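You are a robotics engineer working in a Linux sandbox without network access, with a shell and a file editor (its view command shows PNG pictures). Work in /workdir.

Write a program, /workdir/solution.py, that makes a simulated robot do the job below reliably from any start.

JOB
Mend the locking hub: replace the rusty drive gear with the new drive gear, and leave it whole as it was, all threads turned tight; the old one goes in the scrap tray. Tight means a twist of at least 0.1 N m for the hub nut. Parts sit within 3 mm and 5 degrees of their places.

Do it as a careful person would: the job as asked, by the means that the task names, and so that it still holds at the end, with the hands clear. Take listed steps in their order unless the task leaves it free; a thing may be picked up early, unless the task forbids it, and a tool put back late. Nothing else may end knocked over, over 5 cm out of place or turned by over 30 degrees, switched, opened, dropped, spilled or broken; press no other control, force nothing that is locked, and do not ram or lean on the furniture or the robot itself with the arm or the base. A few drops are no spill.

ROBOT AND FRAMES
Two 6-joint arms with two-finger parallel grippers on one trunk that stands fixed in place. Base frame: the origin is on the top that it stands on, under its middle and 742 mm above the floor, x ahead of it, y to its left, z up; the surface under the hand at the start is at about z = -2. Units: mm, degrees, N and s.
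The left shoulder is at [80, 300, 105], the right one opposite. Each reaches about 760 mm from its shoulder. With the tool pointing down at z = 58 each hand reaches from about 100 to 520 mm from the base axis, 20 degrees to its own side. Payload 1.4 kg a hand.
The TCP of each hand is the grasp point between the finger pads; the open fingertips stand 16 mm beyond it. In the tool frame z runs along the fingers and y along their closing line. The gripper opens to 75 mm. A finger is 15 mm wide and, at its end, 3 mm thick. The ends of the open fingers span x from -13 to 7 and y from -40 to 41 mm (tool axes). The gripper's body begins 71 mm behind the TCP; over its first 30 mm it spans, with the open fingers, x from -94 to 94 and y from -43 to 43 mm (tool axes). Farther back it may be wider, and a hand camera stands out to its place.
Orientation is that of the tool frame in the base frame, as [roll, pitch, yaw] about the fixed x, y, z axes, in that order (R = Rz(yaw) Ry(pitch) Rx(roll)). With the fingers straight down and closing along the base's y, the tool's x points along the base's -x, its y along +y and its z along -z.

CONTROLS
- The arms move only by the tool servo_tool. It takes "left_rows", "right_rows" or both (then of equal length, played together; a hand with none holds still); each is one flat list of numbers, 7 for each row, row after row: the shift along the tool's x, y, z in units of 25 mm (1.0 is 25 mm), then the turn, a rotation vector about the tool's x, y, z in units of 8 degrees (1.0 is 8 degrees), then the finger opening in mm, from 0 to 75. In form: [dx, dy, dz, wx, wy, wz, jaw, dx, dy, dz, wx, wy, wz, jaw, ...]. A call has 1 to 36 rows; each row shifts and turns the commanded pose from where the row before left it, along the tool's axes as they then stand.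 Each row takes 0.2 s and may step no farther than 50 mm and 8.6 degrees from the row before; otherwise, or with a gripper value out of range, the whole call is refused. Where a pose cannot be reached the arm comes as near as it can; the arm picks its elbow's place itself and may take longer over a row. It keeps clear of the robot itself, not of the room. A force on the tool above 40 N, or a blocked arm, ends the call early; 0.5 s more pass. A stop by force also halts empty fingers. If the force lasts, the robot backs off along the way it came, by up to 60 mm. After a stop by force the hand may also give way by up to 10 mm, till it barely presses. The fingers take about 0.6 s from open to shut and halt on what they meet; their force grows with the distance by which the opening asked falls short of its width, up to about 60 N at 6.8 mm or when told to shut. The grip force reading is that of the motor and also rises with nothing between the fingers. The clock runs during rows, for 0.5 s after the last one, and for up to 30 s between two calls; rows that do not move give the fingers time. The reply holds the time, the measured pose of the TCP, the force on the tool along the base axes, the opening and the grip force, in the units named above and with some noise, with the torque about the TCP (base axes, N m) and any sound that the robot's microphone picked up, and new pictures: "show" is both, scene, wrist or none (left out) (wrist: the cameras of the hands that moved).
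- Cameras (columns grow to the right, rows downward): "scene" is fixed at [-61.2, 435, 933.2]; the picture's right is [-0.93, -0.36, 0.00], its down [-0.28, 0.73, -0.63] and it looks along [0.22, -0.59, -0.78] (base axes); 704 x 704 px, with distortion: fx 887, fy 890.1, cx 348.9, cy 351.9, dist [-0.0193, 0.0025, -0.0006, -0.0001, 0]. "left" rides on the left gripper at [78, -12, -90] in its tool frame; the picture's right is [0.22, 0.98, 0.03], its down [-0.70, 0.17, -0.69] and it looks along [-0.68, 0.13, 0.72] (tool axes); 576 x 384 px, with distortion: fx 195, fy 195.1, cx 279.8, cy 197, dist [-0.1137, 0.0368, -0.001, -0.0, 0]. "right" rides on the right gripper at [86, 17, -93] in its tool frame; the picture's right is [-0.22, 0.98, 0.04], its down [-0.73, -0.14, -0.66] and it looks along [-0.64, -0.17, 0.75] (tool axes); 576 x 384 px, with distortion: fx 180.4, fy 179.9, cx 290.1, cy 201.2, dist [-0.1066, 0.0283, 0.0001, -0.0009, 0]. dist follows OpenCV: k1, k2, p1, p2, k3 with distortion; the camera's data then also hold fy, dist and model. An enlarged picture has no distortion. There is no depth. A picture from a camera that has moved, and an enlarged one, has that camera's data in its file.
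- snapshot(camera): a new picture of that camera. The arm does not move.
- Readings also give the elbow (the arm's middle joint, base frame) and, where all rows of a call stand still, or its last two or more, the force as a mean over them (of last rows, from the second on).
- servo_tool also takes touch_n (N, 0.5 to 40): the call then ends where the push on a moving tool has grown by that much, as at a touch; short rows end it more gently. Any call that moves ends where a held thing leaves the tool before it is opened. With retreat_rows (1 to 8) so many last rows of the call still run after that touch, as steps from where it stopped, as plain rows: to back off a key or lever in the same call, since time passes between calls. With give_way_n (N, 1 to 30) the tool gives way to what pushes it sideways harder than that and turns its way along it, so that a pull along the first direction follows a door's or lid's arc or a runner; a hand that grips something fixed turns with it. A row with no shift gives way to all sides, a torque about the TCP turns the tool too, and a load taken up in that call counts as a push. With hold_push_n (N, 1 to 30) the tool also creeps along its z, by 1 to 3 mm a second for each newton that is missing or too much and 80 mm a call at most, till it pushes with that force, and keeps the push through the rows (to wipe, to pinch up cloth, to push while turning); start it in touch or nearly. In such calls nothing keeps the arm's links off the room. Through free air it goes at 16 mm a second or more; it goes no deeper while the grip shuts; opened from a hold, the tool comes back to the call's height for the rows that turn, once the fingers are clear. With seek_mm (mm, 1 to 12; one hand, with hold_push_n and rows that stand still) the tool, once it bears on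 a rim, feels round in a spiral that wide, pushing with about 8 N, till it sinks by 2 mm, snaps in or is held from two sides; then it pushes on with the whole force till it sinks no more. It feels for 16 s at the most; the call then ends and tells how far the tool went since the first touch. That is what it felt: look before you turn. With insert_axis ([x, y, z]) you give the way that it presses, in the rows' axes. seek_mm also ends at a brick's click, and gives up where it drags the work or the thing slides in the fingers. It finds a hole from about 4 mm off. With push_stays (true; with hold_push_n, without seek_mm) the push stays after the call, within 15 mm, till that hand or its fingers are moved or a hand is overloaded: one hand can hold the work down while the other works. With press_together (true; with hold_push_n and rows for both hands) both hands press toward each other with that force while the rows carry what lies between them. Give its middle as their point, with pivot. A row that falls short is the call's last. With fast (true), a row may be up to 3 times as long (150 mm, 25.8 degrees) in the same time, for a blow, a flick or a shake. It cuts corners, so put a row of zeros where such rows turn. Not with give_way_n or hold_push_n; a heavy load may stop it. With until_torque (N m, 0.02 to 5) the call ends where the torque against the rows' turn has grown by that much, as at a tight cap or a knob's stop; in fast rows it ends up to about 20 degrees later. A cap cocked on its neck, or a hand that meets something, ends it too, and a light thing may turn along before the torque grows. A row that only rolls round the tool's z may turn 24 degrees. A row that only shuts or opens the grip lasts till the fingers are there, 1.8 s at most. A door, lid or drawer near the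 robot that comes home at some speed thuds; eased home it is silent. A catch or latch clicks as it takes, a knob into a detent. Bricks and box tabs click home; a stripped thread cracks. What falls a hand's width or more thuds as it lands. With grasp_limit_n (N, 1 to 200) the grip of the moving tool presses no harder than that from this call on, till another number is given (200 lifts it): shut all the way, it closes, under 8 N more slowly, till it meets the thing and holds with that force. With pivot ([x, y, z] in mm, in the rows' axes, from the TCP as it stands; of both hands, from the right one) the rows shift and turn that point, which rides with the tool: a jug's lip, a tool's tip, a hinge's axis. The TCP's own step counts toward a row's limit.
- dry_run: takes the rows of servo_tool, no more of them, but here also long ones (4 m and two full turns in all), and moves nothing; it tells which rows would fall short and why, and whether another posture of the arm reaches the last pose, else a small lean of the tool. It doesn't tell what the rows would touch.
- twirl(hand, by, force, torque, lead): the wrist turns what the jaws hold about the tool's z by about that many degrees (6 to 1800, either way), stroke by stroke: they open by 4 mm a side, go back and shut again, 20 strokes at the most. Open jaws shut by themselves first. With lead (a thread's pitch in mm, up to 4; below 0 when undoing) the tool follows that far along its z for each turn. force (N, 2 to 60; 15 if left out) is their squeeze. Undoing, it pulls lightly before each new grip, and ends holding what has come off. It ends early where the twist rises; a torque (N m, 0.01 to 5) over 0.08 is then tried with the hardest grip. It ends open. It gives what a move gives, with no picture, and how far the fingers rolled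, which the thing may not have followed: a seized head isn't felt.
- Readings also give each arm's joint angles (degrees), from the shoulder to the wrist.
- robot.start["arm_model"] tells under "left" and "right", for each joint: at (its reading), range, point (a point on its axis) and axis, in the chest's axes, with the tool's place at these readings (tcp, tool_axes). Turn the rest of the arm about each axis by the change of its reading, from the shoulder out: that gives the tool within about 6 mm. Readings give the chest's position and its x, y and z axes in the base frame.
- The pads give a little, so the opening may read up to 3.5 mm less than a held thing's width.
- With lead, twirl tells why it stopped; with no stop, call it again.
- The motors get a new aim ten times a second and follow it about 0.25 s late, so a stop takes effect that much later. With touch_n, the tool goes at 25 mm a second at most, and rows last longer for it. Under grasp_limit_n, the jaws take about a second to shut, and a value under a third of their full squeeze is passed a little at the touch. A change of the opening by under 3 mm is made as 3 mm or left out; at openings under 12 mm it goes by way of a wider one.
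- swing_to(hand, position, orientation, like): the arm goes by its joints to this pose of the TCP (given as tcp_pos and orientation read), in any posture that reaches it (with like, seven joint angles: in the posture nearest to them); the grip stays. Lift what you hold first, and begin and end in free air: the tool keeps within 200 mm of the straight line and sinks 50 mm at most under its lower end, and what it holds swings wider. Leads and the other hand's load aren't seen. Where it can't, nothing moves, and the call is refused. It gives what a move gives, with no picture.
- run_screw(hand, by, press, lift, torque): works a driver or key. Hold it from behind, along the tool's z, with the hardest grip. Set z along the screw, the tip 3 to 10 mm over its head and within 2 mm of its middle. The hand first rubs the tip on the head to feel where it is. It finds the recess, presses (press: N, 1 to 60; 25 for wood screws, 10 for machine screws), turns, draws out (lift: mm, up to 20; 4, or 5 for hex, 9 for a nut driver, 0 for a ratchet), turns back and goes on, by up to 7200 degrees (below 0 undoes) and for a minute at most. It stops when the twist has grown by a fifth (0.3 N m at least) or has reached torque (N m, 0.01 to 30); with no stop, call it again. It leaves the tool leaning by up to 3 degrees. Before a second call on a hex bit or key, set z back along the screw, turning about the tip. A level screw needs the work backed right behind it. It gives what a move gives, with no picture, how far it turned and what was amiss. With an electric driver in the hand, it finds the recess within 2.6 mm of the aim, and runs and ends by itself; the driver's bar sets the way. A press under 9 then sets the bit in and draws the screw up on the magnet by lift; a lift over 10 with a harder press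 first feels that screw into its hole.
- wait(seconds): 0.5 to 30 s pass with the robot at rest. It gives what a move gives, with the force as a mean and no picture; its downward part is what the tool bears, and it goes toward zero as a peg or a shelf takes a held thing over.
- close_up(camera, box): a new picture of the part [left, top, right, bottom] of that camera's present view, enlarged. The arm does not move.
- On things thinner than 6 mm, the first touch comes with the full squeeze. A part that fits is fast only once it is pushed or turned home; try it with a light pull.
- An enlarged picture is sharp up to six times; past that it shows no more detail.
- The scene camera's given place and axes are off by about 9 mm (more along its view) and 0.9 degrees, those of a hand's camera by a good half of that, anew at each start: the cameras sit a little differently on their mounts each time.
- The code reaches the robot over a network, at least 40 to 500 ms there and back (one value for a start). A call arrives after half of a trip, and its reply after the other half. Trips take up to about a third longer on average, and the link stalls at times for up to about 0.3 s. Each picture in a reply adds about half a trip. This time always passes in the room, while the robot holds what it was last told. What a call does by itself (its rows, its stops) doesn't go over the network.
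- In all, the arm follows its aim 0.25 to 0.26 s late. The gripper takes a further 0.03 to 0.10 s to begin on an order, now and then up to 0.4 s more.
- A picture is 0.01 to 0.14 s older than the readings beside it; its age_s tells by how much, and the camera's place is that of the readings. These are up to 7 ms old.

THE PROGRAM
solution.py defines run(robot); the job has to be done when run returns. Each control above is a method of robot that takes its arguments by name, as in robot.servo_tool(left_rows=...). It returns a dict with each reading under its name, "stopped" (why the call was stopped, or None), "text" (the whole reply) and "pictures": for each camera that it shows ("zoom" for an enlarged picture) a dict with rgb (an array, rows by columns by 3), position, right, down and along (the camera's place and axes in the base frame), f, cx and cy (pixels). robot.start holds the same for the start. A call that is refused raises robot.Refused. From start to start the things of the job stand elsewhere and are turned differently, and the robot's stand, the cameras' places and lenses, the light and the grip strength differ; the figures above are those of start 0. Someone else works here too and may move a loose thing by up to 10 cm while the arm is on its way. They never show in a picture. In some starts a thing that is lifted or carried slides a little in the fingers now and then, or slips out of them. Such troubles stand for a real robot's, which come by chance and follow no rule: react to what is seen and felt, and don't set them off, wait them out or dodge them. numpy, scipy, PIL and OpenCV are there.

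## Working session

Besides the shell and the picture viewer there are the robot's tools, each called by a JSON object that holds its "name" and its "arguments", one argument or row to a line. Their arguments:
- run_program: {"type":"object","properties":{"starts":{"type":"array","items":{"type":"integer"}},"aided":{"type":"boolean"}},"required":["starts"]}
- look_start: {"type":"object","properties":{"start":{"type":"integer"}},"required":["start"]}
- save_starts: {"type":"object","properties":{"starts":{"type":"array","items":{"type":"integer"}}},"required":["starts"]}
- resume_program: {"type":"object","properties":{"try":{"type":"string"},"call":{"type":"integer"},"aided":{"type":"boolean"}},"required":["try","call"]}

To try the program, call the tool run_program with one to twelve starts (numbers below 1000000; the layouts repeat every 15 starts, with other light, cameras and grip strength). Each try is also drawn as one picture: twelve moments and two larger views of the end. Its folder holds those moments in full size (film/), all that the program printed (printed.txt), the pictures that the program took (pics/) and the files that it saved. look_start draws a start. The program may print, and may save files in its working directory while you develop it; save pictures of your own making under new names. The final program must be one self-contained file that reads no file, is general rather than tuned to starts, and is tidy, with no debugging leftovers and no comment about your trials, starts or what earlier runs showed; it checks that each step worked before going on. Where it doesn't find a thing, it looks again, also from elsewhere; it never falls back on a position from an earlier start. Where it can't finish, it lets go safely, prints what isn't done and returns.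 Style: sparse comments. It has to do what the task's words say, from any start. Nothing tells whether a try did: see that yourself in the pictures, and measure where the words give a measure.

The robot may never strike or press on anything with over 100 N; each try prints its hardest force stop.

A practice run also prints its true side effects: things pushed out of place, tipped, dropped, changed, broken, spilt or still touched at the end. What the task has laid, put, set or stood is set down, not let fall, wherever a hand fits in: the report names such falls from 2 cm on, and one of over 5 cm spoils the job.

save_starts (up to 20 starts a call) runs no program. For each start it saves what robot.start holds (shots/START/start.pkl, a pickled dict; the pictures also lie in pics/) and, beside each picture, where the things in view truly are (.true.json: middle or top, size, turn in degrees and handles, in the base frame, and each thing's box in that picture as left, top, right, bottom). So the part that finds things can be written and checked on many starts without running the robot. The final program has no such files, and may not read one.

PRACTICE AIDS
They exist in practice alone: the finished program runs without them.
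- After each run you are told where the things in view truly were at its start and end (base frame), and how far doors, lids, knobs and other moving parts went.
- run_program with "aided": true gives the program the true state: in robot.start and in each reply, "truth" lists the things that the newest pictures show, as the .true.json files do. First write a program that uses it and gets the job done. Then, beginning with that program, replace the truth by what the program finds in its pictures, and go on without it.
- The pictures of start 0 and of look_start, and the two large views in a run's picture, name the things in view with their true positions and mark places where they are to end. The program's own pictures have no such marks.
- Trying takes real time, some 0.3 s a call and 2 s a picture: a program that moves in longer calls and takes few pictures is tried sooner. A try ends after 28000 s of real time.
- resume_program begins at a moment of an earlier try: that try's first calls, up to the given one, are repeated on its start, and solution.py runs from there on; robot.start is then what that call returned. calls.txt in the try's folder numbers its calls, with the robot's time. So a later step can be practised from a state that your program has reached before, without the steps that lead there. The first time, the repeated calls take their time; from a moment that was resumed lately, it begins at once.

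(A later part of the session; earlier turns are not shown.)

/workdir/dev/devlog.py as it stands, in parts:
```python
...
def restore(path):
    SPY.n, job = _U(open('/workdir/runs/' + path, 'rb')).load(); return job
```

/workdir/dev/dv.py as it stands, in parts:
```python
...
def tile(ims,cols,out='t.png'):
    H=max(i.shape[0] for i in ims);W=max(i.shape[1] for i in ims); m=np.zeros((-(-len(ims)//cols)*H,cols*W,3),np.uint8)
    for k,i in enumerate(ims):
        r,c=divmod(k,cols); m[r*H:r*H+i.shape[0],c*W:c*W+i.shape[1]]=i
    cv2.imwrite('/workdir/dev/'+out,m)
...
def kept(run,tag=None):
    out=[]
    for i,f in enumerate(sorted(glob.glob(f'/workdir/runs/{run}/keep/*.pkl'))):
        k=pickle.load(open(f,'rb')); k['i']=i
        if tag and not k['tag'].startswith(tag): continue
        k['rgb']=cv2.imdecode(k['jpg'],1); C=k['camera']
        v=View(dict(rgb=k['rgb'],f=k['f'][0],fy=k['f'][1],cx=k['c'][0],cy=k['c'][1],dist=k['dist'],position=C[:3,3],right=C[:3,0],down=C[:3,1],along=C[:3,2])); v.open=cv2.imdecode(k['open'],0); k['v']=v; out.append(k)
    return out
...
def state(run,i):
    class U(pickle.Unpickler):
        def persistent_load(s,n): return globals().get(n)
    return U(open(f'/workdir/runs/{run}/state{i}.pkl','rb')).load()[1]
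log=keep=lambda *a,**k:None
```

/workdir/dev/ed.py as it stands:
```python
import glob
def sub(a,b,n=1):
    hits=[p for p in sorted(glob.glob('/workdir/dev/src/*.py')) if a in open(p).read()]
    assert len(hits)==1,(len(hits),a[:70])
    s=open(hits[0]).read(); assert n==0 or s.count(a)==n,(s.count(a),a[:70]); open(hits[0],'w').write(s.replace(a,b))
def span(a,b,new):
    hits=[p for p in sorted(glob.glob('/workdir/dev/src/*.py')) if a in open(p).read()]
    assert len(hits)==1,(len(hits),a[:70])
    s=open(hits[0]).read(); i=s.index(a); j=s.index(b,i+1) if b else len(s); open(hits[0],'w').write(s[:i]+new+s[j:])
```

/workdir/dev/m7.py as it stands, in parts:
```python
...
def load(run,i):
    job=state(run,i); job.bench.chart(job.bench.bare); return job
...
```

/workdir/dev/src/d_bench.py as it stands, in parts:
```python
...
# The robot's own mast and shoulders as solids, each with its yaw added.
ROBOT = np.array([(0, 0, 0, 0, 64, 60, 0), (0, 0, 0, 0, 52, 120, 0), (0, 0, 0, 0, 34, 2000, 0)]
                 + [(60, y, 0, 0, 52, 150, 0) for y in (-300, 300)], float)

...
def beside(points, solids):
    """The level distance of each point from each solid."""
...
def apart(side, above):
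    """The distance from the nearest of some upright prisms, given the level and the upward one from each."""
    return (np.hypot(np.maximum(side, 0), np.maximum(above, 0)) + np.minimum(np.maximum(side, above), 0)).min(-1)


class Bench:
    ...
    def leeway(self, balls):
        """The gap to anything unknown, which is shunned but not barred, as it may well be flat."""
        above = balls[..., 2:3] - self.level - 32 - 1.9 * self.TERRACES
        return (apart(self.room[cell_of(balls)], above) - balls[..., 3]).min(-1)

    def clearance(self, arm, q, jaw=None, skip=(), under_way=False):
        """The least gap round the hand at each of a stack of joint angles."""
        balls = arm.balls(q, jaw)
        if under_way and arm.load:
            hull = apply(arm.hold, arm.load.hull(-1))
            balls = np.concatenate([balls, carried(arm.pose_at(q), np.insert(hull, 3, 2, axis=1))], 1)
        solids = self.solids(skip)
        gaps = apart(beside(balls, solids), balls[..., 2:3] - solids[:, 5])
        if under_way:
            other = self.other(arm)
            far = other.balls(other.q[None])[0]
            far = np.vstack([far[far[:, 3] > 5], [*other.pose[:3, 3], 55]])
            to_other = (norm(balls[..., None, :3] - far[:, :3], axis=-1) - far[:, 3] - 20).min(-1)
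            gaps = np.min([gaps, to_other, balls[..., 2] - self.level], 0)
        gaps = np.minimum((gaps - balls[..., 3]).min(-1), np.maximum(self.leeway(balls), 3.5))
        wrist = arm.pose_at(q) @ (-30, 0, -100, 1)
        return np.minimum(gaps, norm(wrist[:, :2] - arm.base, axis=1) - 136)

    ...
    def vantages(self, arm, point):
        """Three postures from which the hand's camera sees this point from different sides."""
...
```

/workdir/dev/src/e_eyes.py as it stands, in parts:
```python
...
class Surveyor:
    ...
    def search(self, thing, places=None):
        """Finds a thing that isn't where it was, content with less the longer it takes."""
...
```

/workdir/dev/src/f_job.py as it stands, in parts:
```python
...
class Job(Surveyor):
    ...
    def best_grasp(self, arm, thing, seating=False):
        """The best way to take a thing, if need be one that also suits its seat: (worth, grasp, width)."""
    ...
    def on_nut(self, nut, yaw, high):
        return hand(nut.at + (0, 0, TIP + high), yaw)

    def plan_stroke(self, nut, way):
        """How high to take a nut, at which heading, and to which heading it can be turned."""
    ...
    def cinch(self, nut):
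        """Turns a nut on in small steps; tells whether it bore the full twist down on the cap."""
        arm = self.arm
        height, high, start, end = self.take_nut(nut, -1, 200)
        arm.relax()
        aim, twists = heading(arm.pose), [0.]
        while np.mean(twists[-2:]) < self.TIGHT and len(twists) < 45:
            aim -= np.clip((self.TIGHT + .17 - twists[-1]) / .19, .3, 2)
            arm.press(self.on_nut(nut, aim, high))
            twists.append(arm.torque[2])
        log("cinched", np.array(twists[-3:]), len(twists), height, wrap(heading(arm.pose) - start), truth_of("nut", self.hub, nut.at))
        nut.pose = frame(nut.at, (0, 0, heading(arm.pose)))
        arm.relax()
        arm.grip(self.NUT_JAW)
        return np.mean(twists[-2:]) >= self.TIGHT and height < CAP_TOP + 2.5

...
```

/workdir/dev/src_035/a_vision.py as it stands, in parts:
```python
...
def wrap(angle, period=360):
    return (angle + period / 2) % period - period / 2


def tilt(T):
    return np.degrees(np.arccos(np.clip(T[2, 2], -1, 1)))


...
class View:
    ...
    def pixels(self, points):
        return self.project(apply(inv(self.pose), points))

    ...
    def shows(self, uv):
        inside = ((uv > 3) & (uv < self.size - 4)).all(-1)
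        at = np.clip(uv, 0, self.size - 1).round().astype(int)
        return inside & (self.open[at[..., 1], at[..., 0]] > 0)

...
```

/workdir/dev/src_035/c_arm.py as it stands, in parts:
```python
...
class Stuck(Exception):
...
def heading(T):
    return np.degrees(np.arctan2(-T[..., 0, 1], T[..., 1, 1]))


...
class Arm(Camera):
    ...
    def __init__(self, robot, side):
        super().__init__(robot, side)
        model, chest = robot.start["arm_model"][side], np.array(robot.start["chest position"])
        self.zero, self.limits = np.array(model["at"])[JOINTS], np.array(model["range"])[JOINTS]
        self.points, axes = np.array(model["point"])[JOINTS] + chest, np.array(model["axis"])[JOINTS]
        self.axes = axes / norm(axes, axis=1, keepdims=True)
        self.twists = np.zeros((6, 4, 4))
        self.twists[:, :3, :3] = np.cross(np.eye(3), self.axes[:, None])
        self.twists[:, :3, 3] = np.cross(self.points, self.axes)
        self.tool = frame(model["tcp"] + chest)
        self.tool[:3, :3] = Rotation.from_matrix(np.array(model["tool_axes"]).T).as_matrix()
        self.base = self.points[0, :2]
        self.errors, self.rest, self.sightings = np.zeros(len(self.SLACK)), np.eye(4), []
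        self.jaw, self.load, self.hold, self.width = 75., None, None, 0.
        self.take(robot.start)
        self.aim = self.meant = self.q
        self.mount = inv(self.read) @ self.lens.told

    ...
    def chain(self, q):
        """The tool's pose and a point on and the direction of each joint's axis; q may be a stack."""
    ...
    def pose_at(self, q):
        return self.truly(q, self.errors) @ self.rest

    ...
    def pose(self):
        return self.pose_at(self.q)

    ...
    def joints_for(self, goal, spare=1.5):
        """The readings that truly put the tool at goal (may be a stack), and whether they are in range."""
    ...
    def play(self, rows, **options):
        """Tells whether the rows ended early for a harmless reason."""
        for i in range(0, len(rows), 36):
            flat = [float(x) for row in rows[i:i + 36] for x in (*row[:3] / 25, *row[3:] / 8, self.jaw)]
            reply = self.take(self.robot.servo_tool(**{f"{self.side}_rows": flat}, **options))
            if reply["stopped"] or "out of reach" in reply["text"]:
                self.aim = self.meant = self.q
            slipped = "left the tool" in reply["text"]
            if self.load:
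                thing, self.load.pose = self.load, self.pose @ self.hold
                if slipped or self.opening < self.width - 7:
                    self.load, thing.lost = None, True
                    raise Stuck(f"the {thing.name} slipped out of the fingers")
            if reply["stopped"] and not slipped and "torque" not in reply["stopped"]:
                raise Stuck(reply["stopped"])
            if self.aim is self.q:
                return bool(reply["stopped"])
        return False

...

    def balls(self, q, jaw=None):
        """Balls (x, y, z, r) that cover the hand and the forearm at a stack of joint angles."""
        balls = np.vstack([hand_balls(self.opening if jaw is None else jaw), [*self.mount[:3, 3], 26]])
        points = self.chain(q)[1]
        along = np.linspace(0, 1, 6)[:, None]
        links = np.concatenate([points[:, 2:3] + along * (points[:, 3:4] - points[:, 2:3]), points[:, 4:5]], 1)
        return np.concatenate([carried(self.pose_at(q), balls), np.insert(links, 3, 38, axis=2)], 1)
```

View /workdir/dev/t.png

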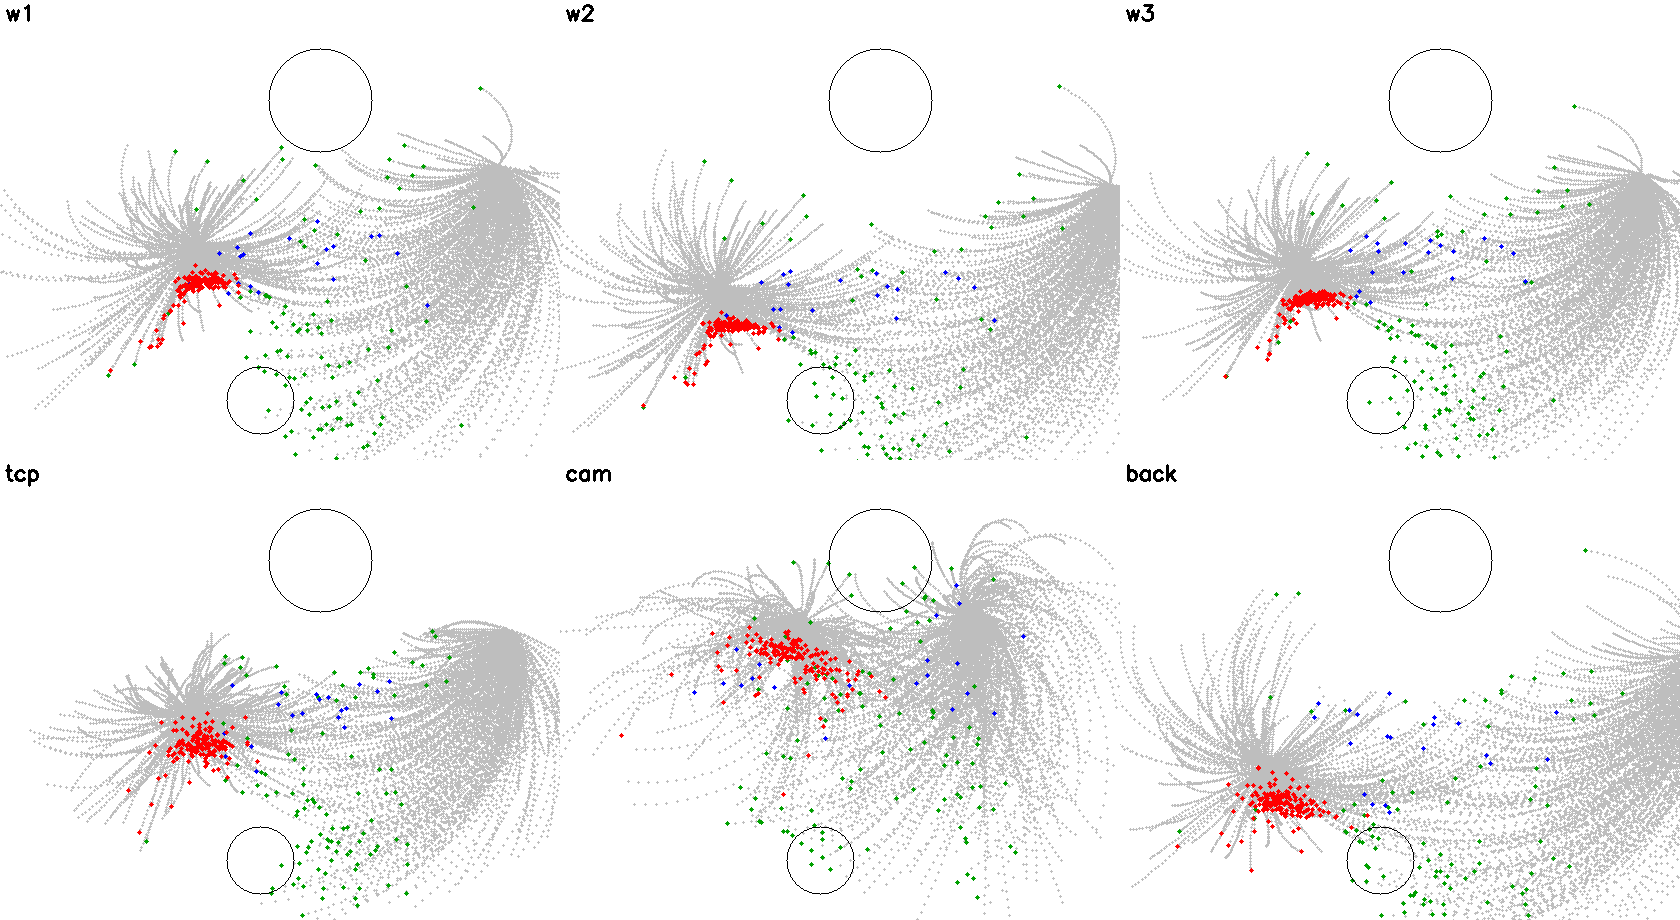

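```bash
cd /workdir/dev && cat > m11.py <<'E'
from dv import *
S=pickle.load(open('body.pkl','rb')); job=state('038_start108',0); A={a.side:a for a in job.arms}
R=[]
for side,arm in A.items():
    q=np.array([s[1] for s in S if s[0]==side]); bd=np.array([s[2] for s in S if s[0]==side])>0
    T,pts,ax=arm.chain(q); balls=arm.balls(q,62); G=np.concatenate([job.bench.clearance(arm,x,62) for x in np.array_split(q,20)])
    R.append((q,bd,T,pts,balls,G,np.tile(arm.base,(len(q),1))))
q,bad,T,pts,balls,G,base=(np.concatenate(x) for x in zip(*R))
for sol in [(-45,0,25,30,14),(-50,0,20,20,25),(-55,0,15,15,30),(-50,0,25,22,25),(-55,0,0,0,50),(-55,0,0,0,55)]:
    g=(beside(balls,np.array([[*sol,2000,0]]))[...,0]-balls[...,3]).min(1); g=np.minimum(g,G)
    print(sol,'missed',(bad&(g>.8)&(q[:,2]<115)).sum(),(bad&(g>.8)).sum(),'lost',(~bad&(g<=.8)&(G>.8)).sum(), np.sort(g[bad&(q[:,2]<115)])[-4:])
sel=bad&(g>.8); ok=~bad&(g>.8)
big=balls[:,balls[0,:,3]>5][:,:-7]
def seg(P,a,b):
    d=b-a; t=np.clip(((P-a[:,None])*d[:,None]).sum(-1)/(d*d).sum(-1)[:,None],0,1); return norm(P-a[:,None]-t[...,None]*d[:,None],axis=-1)
F={'up':seg(big[...,:3],pts[:,1],pts[:,2])-big[...,3],'base':norm(big[...,:2]-base[:,None],axis=-1)-big[...,3],'sh':norm(big[...,:3]-pts[:,1:2],axis=-1)-big[...,3]}
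for i in np.flatnonzero(sel): print(T[i,:3,3].round(),q[i].round(),*[(k,int(f[i].argmin()),int(f[i].min())) for k,f in F.items()])
for k,f in F.items(): print(k,np.percentile(f[ok].min(1),[0,.1,1,3,10]).round())
print(np.percentile(q[ok,2],[90,97,99,100]))
E
python3 m11.py
```

```text
(-45, 0, 25, 30, 14) missed 3 19 lost 905 [0.27 1.37 2.05 2.61]
(-50, 0, 20, 20, 25) missed 0 16 lost 1011 [-2.53 -0.77 -0.19 -0.17]
(-55, 0, 15, 15, 30) missed 0 16 lost 1012 [-2.72 -2.08 -1.25 -0.65]
(-50, 0, 25, 22, 25) missed 0 16 lost 1275 [-5.57 -4.85 -4.78 -4.07]
(-55, 0, 0, 0, 50) missed 0 16 lost 1180 [-3.64 -1.39 -1.12 -0.47]
(-55, 0, 0, 0, 55) missed 0 15 lost 1707 [-6.39 -6.12 -5.84 -5.47]
[ 57. 166.  69.] [ 91. -35. 140.  64.  79. -45.] ('up', 10, 47) ('base', 10, 53) ('sh', 10, 47)
[ 59. 160.  73.] [102. -29. 138.  69.  86. -66.] ('up', 4, 91) ('base', 4, 94) ('sh', 4, 91)
[ 69. 162.  73.] [ 62.  -5. 129.  74.  77.  26.] ('up', 10, 93) ('base', 10, 103) ('sh', 7, 112)
[ 42. 146.  47.] [123. -16. 140.  61. 102. -51.] ('up', 10, 96) ('base', 10, 102) ('sh', 10, 99)
[-27. 175.  47.] [ 91. -21. 144.  62.  74.  70.] ('up', 5, 85) ('base', 5, 101) ('sh', 5, 85)
[ 81. 150.  69.] [  88.  -27.  137.   73.   81. -106.] ('up', 2, 95) ('base', 0, 95) ('sh', 2, 95)
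[ 117. -169.   67.] [ 69. -28. 138.  71.  78. -89.] ('up', 5, 92) ('base', 5, 98) ('sh', 5, 92)
[  79. -142.   32.] [ 63. -19. 143.  57.  85.  66.] ('up', 4, 96) ('base', 4, 115) ('sh', 4, 96)
[ 100. -176.   74.] [ 85. -28. 137.  68.  89. -45.] ('up', 10, 66) ('base', 10, 64) ('sh', 10, 72)
[ 131. -141.   35.] [108.  -5. 144.  55. 120. -60.] ('up', 5, 101) ('base', 5, 120) ('sh', 5, 101)
[  33. -145.   38.] [ 86. -18. 140.  58.  89.  53.] ('up', 4, 103) ('base', 4, 121) ('sh', 4, 103)
[ 129. -179.   33.] [ 66. -26. 145.  56.  85. -40.] ('up', 10, 43) ('base', 10, 54) ('sh', 10, 43)
[  18. -156.   35.] [119. -20. 142.  66. 116.  99.] ('up', 4, 90) ('base', 4, 108) ('sh', 4, 90)
[  22. -168.   59.] [118. -27. 139.  65.  87. -55.] ('up', 10, 80) ('base', 10, 85) ('sh', 10, 81)
[  85. -133.   40.] [116. -17. 145.  57. 110. -70.] ('up', 5, 95) ('base', 5, 113) ('sh', 5, 95)
up [19. 39. 56. 71. 87.]
base [ 6. 17. 43. 54. 70.]
sh [ 43.  47.  70.  89. 115.]
[123.13 131.42 137.28 149.73]
```

```bash
cd /workdir/dev && cat >> m11.py <<'E'
print('----')
wr=norm((T@(-30,0,-100,1))[:,:2]-base,axis=1)-136
sol=np.array([[-50,0,20,20,25,2000,0]]); RB=np.r_[ROBOT,sol]
g0=(apart(beside(balls,RB),balls[...,2:3]-RB[:,5])-balls[...,3]).min(1)
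for name,r in [('wr',wr),('wr+fold',np.minimum(wr,196-q[:,2]-q[:,3]))]+[(f'fold{k} {c}',c-q[:,2]-k*q[:,3]) for k,cs in ((1,(190,196)),(.8,(180,184)),(.6,(168,172))) for c in cs]:
    g=np.minimum(g0,r); print(name,'missed',(bad&(g>.8)).sum(),'lost',(~bad&(g<=.8)&(g0>.8)).sum())
E
python3 m11.py | sed -n '/----/,$p'; python3 - <<'E'
import sys; sys.path.insert(0,'/workdir/dev')
from dv import *
for r in ('037_start107','037_start115','037_start106','037_start110','037_start117'):
    job=state(r,2); a=job.arm; out=[]
    for n in job.nuts:
        for way in (1,-1):
            h,s,e=job.plan_stroke(n,way); q=a.joints_for([job.on_nut(n,y,h) for y in np.linspace(s,e,20)])[0]; out.append((round(e-s),round((q[:,2]+.8*q[:,3]).max())))
    print(r,out)
E
```

```text
----
wr missed 16 lost 199
wr+fold missed 0 lost 1819
fold1 190 missed 0 lost 3589
fold1 196 missed 0 lost 1811
fold0.8 180 missed 0 lost 2074
fold0.8 184 missed 0 lost 1165
fold0.6 168 missed 0 lost 1426
fold0.6 172 missed 0 lost 730
037_start107 [(196, 173), (-224, 174), (196, 187), (-232, 188), (180, 177), (-180, 177)]
037_start115 [(84, 183), (-72, 179), (120, 167), (-120, 167), (188, 187), (-236, 187)]
037_start106 [(60, 168), (-108, 168), (236, 164), (-180, 164), (124, 176), (-136, 175)]
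037_start110 [(224, 184), (-204, 184), (240, 187), (-176, 187), (220, 195), (-196, 195)]
037_start117 [(220, 184), (-204, 186), (240, 187), (-176, 186), (92, 194), (-168, 193)]
```

```bash
cd /workdir/dev && cat >> m11.py <<'E'
print('====')
sel=bad&(g0>.8); ok=~bad&(g0>.8); print(sel.sum())
res=[]
for x in range(-100,101,10):
  for z in range(-240,21,10):
    P=(T@(x,0,z,1))[:,:3]
    for name,f in (('up',seg(P[:,None],pts[:,1],pts[:,2])[:,0]),('fore',seg(P[:,None],pts[:,2],pts[:,3])[:,0]),('base',norm(P[:,:2]-base,axis=1)),('sh',norm(P-pts[:,1],axis=1)),('ft',norm(P-pts[:,0],axis=1))):
        th=np.percentile(f[ok],.1); res.append(((f[sel]<th).sum(),name,x,z,round(th),(f[ok]<f[sel].max()).sum(),round(f[sel].max())))
res.sort(reverse=True); print(*res[:6],sep='\n'); res.sort(key=lambda r:r[5]); print(*res[:8],sep='\n')
print(q[ok&(q[:,2]>143)][::4].round())
E
python3 m11.py | sed -n '/====/,$p' | sed 's/np.int64//g'; python3 - <<'E'
import pickle,re
D=pickle.load(open('/workdir/runs/038_start108/dry.pkl','rb'))
n=0
for s,p,t in D:
    m=re.search(r'\(row (\d+): ([^;]*);',t)
    if m and p[int(m[1])][2]>136 and n<8: n+=1; print(p[int(m[1])].round(),t[25:][-190:])
E
```

```text
====
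28
((11), 'up', -60, -160, 167, (695), 210)
((11), 'up', -70, -140, 161, (729), 210)
((11), 'up', -70, -150, 165, (756), 214)
((11), 'up', -70, -160, 170, (792), 218)
((10), 'up', -60, -150, 161, (672), 206)
((10), 'up', -70, -170, 174, (829), 222)
((7), 'ft', -20, -50, 144, (228), 168)
((8), 'ft', -10, -60, 144, (229), 168)
((8), 'ft', -20, -60, 148, (246), 173)
((7), 'ft', -30, -50, 146, (251), 174)
((8), 'ft', -10, -70, 147, (252), 174)
((8), 'ft', -20, -40, 141, (263), 167)
((7), 'ft', -30, -60, 151, (268), 179)
((8), 'ft', -30, -40, 144, (270), 172)
[[ 78. -28. 144.  37. 100.  18.]
 [ 85. -29. 150.  31. 101.  20.]
 [ 90. -42. 145.  55. 112.  42.]
 [134. -20. 145.  43.  79. -40.]
 [ 83. -46. 145.  65. 114.  46.]
 [ 91. -50. 152.  62. 118.  53.]
 [ 99. -34. 144.  61. 114.  62.]
 [108. -36. 148.  54.  72. -50.]
 [140. -29. 146.  54.  80. -44.]]
[ 61. -34. 141.  68. 100.  62.]  would meet the robot's body; short by 3.0 mm and 0.0 degrees; no clear posture reaches the last pose from here; it does with the tool turned by [29.0, 1.0, 6.0] degrees about the base axes)
[ 91. -35. 140.  64.  79. -45.] t: row 33, 34, 35, 36 (row 33: the arm would meet the robot's body; short by 8.0 mm and 4.0 degrees; no clear posture reaches the last pose from here)
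[ 92. -32. 140.  72.  94.  83.] would meet the robot's body; short by 7.0 mm and 0.0 degrees; no clear posture reaches the last pose from here; it does with the tool turned by [15.0, -2.0, 1.0] degrees about the base axes)
[ -4. -20. 147.  69.  63.  55.] ould meet the robot's body; short by 4.0 mm and 3.0 degrees; no clear posture reaches the last pose from here; it does with the tool turned by [-7.0, 12.0, -6.0] degrees about the base axes)
[102. -29. 138.  69.  86. -66.] t: row 30, 31, 32, 33, 34, 35, 36 (row 30: the arm would meet the robot's body; short by 5.0 mm and 3.0 degrees; no clear posture reaches the last pose from here)
[ 33. -34. 141.  56.  78. -32.] ould meet the robot's body; short by 4.0 mm and 1.0 degrees; no clear posture reaches the last pose from here; it does with the tool turned by [-5.0, 13.0, -6.0] degrees about the base axes)
[ 39. -35. 137.  55.  81. -15.] ould meet the robot's body; short by 6.0 mm and 1.0 degrees; no clear posture reaches the last pose from here; it does with the tool turned by [-3.0, 12.0, -8.0] degrees about the base axes)
[151. -32. 145.  66.  95. -77.] t: row 33, 34, 35, 36 (row 33: the arm would meet the robot's body; short by 4.0 mm and 2.0 degrees; no clear posture reaches the last pose from here)
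```

```bash
cd /workdir/dev && cat > m12.py <<'E'
from dv import *
for r in ('037_start107','037_start115','037_start106','037_start110','037_start117','037_start109'):
    job=state(r,2); a=job.arm; out=[]
    for n in job.nuts:
        for way in (1,-1):
            h,s,e=job.plan_stroke(n,way); out.append(round(e-s))
    print(r,out,[round(job.best_grasp(a,t,True)[0],0) for t in (job.new,job.cap)])
E
python3 m12.py; python3 - <<'E'
from ed import *
sub('''ROBOT = np.array([(0, 0, 0, 0, 64, 60, 0), (0, 0, 0, 0, 52, 120, 0), (0, 0, 0, 0, 34, 2000, 0)]
                 + [(60, y, 0, 0, 52, 150, 0) for y in (-300, 300)], float)''','''ROBOT = np.array([(0, 0, 0, 0, 64, 60, 0), (0, 0, 0, 0, 52, 120, 0), (0, 0, 0, 0, 34, 2000, 0), (-50, 0, 20, 20, 25, 2000, 0)]
                 + [(60, y, 0, 0, 52, 150, 0) for y in (-300, 300)], float)''')
sub('''        wrist = arm.pose_at(q) @ (-30, 0, -100, 1)
        return np.minimum(gaps, norm(wrist[:, :2] - arm.base, axis=1) - 136)''','''        knuckles = arm.chain(q)[0] @ (-20, 0, -50, 1)
        return np.minimum(gaps, norm(knuckles[:, :3] - arm.points[0], axis=1) - 167)''')
sub('''        aim, twists = heading(arm.pose), [0.]
        while np.mean(twists[-2:]) < self.TIGHT and len(twists) < 45:''','''        aim, twists = start + wrap(heading(arm.pose) - start), [0.]
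        while np.mean(twists[-2:]) < self.TIGHT and aim > max(end - 2, start - 80):''')
E
python3 m12.py
```

```text
037_start107 [196, -224, 196, -232, 180, -180] [np.float64(-56.0), np.float64(18.0)]
037_start115 [84, -72, 120, -120, 188, -236] [np.float64(-0.0), np.float64(11.0)]
037_start106 [60, -108, 236, -180, 124, -136] [np.float64(-3.0), np.float64(11.0)]
037_start110 [224, -204, 240, -176, 220, -196] [np.float64(13.0), np.float64(16.0)]
037_start117 [220, -204, 240, -176, 92, -168] [np.float64(6.0), np.float64(3.0)]
037_start109 [248, -240, 204, -220, 188, -224] [np.float64(16.0), np.float64(7.0)]
037_start107 [196, -224, 196, -232, 180, -180] [np.float64(-inf), np.float64(18.0)]
037_start115 [80, -72, 120, -120, 188, -236] [np.float64(-0.0), np.float64(11.0)]
037_start106 [60, -108, 236, -180, 124, -136] [np.float64(-3.0), np.float64(11.0)]
037_start110 [224, -204, 240, -176, 220, -196] [np.float64(13.0), np.float64(16.0)]
037_start117 [220, -204, 240, -176, 220, -180] [np.float64(6.0), np.float64(3.0)]
037_start109 [248, -240, 204, -220, 188, -224] [np.float64(16.0), np.float64(7.0)]
```

```bash
cd /workdir/dev && python3 - <<'E'
from ed import *
sub('''        gaps = np.minimum((gaps - balls[..., 3]).min(-1), np.maximum(self.leeway(balls), 3.5))
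        knuckles = arm.chain(q)[0] @ (-20, 0, -50, 1)
        return np.minimum(gaps, norm(knuckles[:, :3] - arm.points[0], axis=1) - 167)''','''        return np.min([(gaps - balls[..., 3]).min(-1), np.maximum(self.leeway(balls), 3.5), arm.elbow_room(q)], 0)''')
sub('''    def balls(self, q, jaw=None):''','''    def elbow_room(self, q):
        """How far a stack of postures is from folding onto the arm's own foot, or from any that was refused."""
        tool = self.chain(q)[0]
        wrist, knuckles = ((tool @ point)[:, :3] - self.points[0] for point in ((-30, 0, -100, 1), (-20, 0, -50, 1)))
        refused = [3 * (abs(q - barred).max(1) - 8) for barred in self.barred]
        return np.min([norm(wrist[:, :2], axis=1) - 134, np.maximum(norm(knuckles, axis=1) - 167, 2.7), *refused], 0)

    def balls(self, q, jaw=None):''')
sub('''self.errors, self.rest, self.sightings = np.zeros(len(self.SLACK)), np.eye(4), []''','''self.errors, self.rest, self.sightings, self.barred = np.zeros(len(self.SLACK)), np.eye(4), [], []''')
sub('''            if reply["stopped"] or "out of reach" in reply["text"]:
                self.aim''','''            barred = "the robot's body" in reply["text"]
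            self.barred += [self.meant] * barred
            if reply["stopped"] or "out of reach" in reply["text"]:
                self.aim''')
sub('''            if reply["stopped"] and not slipped''','''            if barred:
                raise Stuck("the arm would meet the robot's body")
            if reply["stopped"] and not slipped''')
E
python3 m12.py; cat > m8.py <<'E'
from dv import *
job=state('037_start108',1); b=job.bench; L=job.arms[0]
print(L.q,b.clearance(L,L.q[None],under_way=True), b.vantages(L,np.r_[-40,100,0]), b.vantages(L,np.r_[-79,138,0]))
for p in ((-40,98),(-79,138),(-100,80),(-20,180),(20,190),(-110,150),(-60,200)):
    job.new.pose[:2,3]=p; w,g,wd=job.best_grasp(L,job.new); T=job.new.pose@g
    print(p,round(w,1),heading(T).round(),180-tilt(T).round(),wd, L.joints_for(T)[0].round())
E
python3 m8.py
```

```text
Traceback (most recent call last):
  File "/workdir/dev/m12.py", line 6, in <module>
    h,s,e=job.plan_stroke(n,way); out.append(round(e-s))
          ~~~~~~~~~~~~~~~^^^^^^^
  File "/workdir/dev/src/f_job.py", line 327, in plan_stroke
    shut, wide = (self.bench.clearance(arm, q, jaw, [nut, self.hub]) for jaw in (15 * nut.size, self.NUT_JAW))
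    ^^^^^^^^^^
  File "/workdir/dev/src/f_job.py", line 327, in <genexpr>
    shut, wide = (self.bench.clearance(arm, q, jaw, [nut, self.hub]) for jaw in (15 * nut.size, self.NUT_JAW))
                  ~~~~~~~~~~~~~~~~~~~~^^^^^^^^^^^^^^^^^^^^^^^^^^^^^^
  File "/workdir/dev/src/d_bench.py", line 111, in clearance
    return np.min([(gaps - balls[..., 3]).min(-1), np.maximum(self.leeway(balls), 3.5), arm.elbow_room(q)], 0)
                                                                                        ~~~~~~~~~~~~~~^^^
  File "/workdir/dev/src/c_arm.py", line 234, in elbow_room
    refused = [3 * (abs(q - barred).max(1) - 8) for barred in self.barred]
                                                              ^^^^^^^^^^^
AttributeError: 'Arm' object has no attribute 'barred'
Traceback (most recent call last):
  File "/workdir/dev/m8.py", line 3, in <module>
    print(L.q,b.clearance(L,L.q[None],under_way=True), b.vantages(L,np.r_[-40,100,0]), b.vantages(L,np.r_[-79,138,0]))
              ~~~~~~~~~~~^^^^^^^^^^^^^^^^^^^^^^^^^^^^
  File "/workdir/dev/src/d_bench.py", line 111, in clearance
    return np.min([(gaps - balls[..., 3]).min(-1), np.maximum(self.leeway(balls), 3.5), arm.elbow_room(q)], 0)
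                                                                                        ~~~~~~~~~~~~~~^^^
  File "/workdir/dev/src/c_arm.py", line 234, in elbow_room
    refused = [3 * (abs(q - barred).max(1) - 8) for barred in self.barred]
                                                              ^^^^^^^^^^^
AttributeError: 'Arm' object has no attribute 'barred'
```

```bash
cd /workdir/dev && python3 - <<'E'
import re
s=open('dv.py').read()
if 'Arm.barred' not in s: open('dv.py','a').write('Arm.barred=[]\n')
s=open('devlog.py').read()
if 'barred' not in s: open('devlog.py','w').write(s.replace("; return job","\n    for a in job.arms: a.__dict__.setdefault('barred', [])\n    return job"))
E
python3 m12.py; python3 m8.py
```

```text
037_start107 [196, -224, 196, -232, 180, -180] [np.float64(-80.0), np.float64(18.0)]
037_start115 [80, -72, 120, -120, 188, -236] [np.float64(-0.0), np.float64(11.0)]
037_start106 [60, -108, 236, -180, 124, -136] [np.float64(-3.0), np.float64(11.0)]
037_start110 [224, -204, 240, -176, 220, -196] [np.float64(13.0), np.float64(16.0)]
037_start117 [220, -204, 240, -176, 96, -172] [np.float64(6.0), np.float64(3.0)]
037_start109 [248, -240, 204, -220, 188, -224] [np.float64(16.0), np.float64(7.0)]
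[118.28 -14.57  97.26  80.12  89.31  -0.3 ] [-1.87] [[ 132.48  -14.64   97.76   79.87   89.7     0.  ]
 [  87.29  -14.67   97.79   79.88   89.59 -105.  ]
 [ 117.45  -21.87   93.11   78.75   89.69   75.  ]] [[131.55 -14.64  97.76  79.87  89.7   15.  ]
 [131.55 -14.64  97.76  79.87  89.7  -45.  ]
 [116.51 -21.87  93.11  78.75  89.69  75.  ]]
(-40, 98) -58.4 -100.0 26.0 49.16191545224388 [120. -21. 146.  27.  98.  19.]
(-79, 138) -68.6 -180.0 25.0 49.16191545224388 [123. -18. 144.  36.  69. -54.]
(-100, 80) -246.8 -124.0 36.0 48.87189512014802 [127. -18. 149.   9.  91.   2.]
(-20, 180) -56.1 -100.0 1.0 49.16191545224388 [119. -15. 141.  50.  90.  19.]
(20, 190) -160.0 -180.0 1.0 49.16191545224388 [128. -28. 149.  55.  90. -52.]
(-110, 150) -102.7 0.0 28.0 49.16191545224388 [108. -20. 156.  31.  63. 110.]
(-60, 200) -40.2 -80.0 1.0 49.16191545224388 [129. -16. 142.  50.  90.  49.]
```

```bash
cd /workdir/dev && grep -H "DROP cap" ../runs/03[345]*/log.txt | sed 's/.*runs.//; s/.log.txt//' | cut -c1-170; cat > m13.py <<'E'
from dv import *
ims=[];C=[]
for run in sorted(glob.glob('../runs/03[345]_*')):
    run=run.split('/')[-1]
    if 'DROP cap' not in open(f'../runs/{run}/log.txt').read(): continue
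    for k in kept(run):
        T=[t for t in k['truth'] or [] if t['name']=='hub cap']
        if not T or T[0]['tilt']<20 or not k['tag'].startswith(('dis','wide')): continue
        v=k['v']; c=np.array(T[0]['centre']); uv=v.pixels(c); px=v.f[0]/norm(c-v.pose[:3,3])
        if v.shows(uv) and (abs(uv/v.size-.5)<(.3 if k['tag'][0]=='d' else .45)).all(): C.append((run,k['i'],k['tag'],px,c,T[0]['tilt'],T[0]['yaw']))
pickle.dump(C,open('caps.pkl','wb'))
import collections
print(collections.Counter((c[0],c[2][:3],tuple(c[4]),c[5]) for c in C))
E
python3 m13.py | sed 's/np.float64//g'
```

```text
033_start10:DROP cap [151.53 100.55 218.2 ] hub [114.56  88.98  -3.27] ('T', [725.0, -164.0, -688.0], 42.0, 57)
033_start7:DROP cap [ 257.94 -274.84  169.68] hub [179.32 -67.23  -0.23] ('T', [322.0, -120.0, 23.0], -149.0, 100)
035_start10:DROP cap [154.  77. 210.] hub [114.26  88.18  -2.77] ('T', [861.0, -399.0, -711.0], -165.0, 0)
035_start12:DROP cap [ 243. -390.  171.] hub [ 174.9  -163.18    1.64] ('T', [183.0, -437.0, 29.0], 119.0, 75)
035_start13:DROP cap [ 221. -542.  104.] hub [ 182.29 -119.69    4.13] ('T', [200.0, -564.0, 36.0], 107.0, 90)
035_start2:DROP cap [178. 515. 182.] hub [209.7  119.15  -1.64] ('T', [418.0, 470.0, 22.0], 50.0, 90)
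035_start24:DROP cap [ 228. -156.  213.] hub [ 169.56 -123.21   -3.66] 
035_start3:DROP cap [160. -35. 170.] hub [158.86 -36.24   1.51] ('T', [438.0, 109.0, 38.0], -62.0, 90)
Counter({('035_start12', 'wid', ((183.0), (-437.0), (29.0)), 75): 26, ('035_start3', 'wid', ((438.0), (109.0), (38.0)), 90): 17, ('035_start13', 'wid', ((200.0), (-564.0), (36.0)), 90): 8, ('033_start7', 'wid', ((322.0), (-120.0), (23.0)), 100): 2, ('033_start7', 'dis', ((322.0), (-120.0), (23.0)), 100): 2, ('035_start13', 'dis', ((200.0), (-564.0), (36.0)), 90): 2, ('035_start2', 'wid', ((418.0), (470.0), (22.0)), 90): 2, ('035_start2', 'dis', ((418.0), (470.0), (22.0)), 90): 2, ('035_start12', 'dis', ((183.0), (-437.0), (29.0)), 75): 1})
```

```bash
cd /workdir/dev && for f in ../runs/*/log.txt; do grep -q "^DROP\|^MODE" $f && continue; grep -H "left the tool" $f | sed -E 's/.*runs\/([^/]*)\/log.txt: *(#[0-9]+) se (.) ([0-9]+) .* t=([0-9]+) p=([^ ]*) .*!! (.{20}).*/\1 \2 rows \4 t \5 p \6 \7/'; done; grep -l "^MODE" ../runs/*/log.txt | while read f; do grep -H -A3 "left the tool" $f | grep -B3 TROUBLE | grep "left the tool" | sed -E 's/.*runs\/([^/]*)\/log.txt: *(#[0-9]+) se (.) ([0-9]+) .* t=([0-9]+) p=([^ ]*) .*!! (.{20}).*/D \1 \2 rows \4 t \5 p \6 \7/'; done; grep -h "TROUBLE.*slipped" ../runs/*/log.txt | cut -c1-45 | sort | uniq -c
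```

```text
016_start2 #169 rows 23 t 376 p 240.1,462.1,66.3 stopped in row 21 (l
027_start2 #304 rows 5 t 676 p 213.4,356.6,29.2 stopped in row 5 (le
027_start2 #783 rows 33 t 1532 p 260.5,417.0,105.6 stopped in row 9 (le
028_start21 #479 rows 20 t 774 p 123.7,118.0,139.4 stopped in row 14 (l
../runs/028_start21/log.txt:TROUBLE stopped in row 14 (left hand): the held thing left the tool; the commanded pose is now the measured one 21 ['remove', 'unscrew', 'swivel', 'follow', 'play']
028_start23 #262 rows 36 t 504 p 271.4,-134.9,139.0 stopped in row 21 (r
028_start26 #164 rows 3 t 313 p 179.8,168.1,123.6 stopped in row 1 (le
../runs/028_start26/log.txt:TROUBLE stopped in row 1 (left hand): the held thing left the tool; the commanded pose is now the measured one 24 ['remove', 'unscrew', 'press', 'move', 'follow', 'play']
032_start11 #176 rows 18 t 332 p 300.3,336.6,108.2 stopped in row 12 (l
032_start11 #611 rows 19 t 979 p 295.9,397.7,98.0 stopped in row 3 (le
037_start107 #366 rows 8 t 792 p 172.8,332.8,56.2 stopped in row 6 (le
037_start109 #216 rows 17 t 440 p 264.4,-334.2,87.5 stopped in row 6 (ri
037_start112 #359 rows 14 t 728 p 177.9,-61.0,166.2 stopped in row 7 (ri
D 033_start2 #420 rows 5 t 837 p 177.1,625.9,31.0 stopped in row 5 (le
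D 033_start7 #629 rows 31 t 1282 p 289.2,188.3,107.0 stopped in row 8 (le
      1 TROUBLE Stuck('the cap slipped out of the fin
      1 TROUBLE Stuck('the new gear slipped out of th
      3 TROUBLE Stuck('the nut slipped out of the fin
      2 TROUBLE Stuck('the spring slipped out of the 
      3 TROUBLE the nut slipped out of the fingers 24
      1 TROUBLE the spring slipped out of the fingers
```

```bash
cd /workdir/dev && ./mk None 99
```

```text
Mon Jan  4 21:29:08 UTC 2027
```

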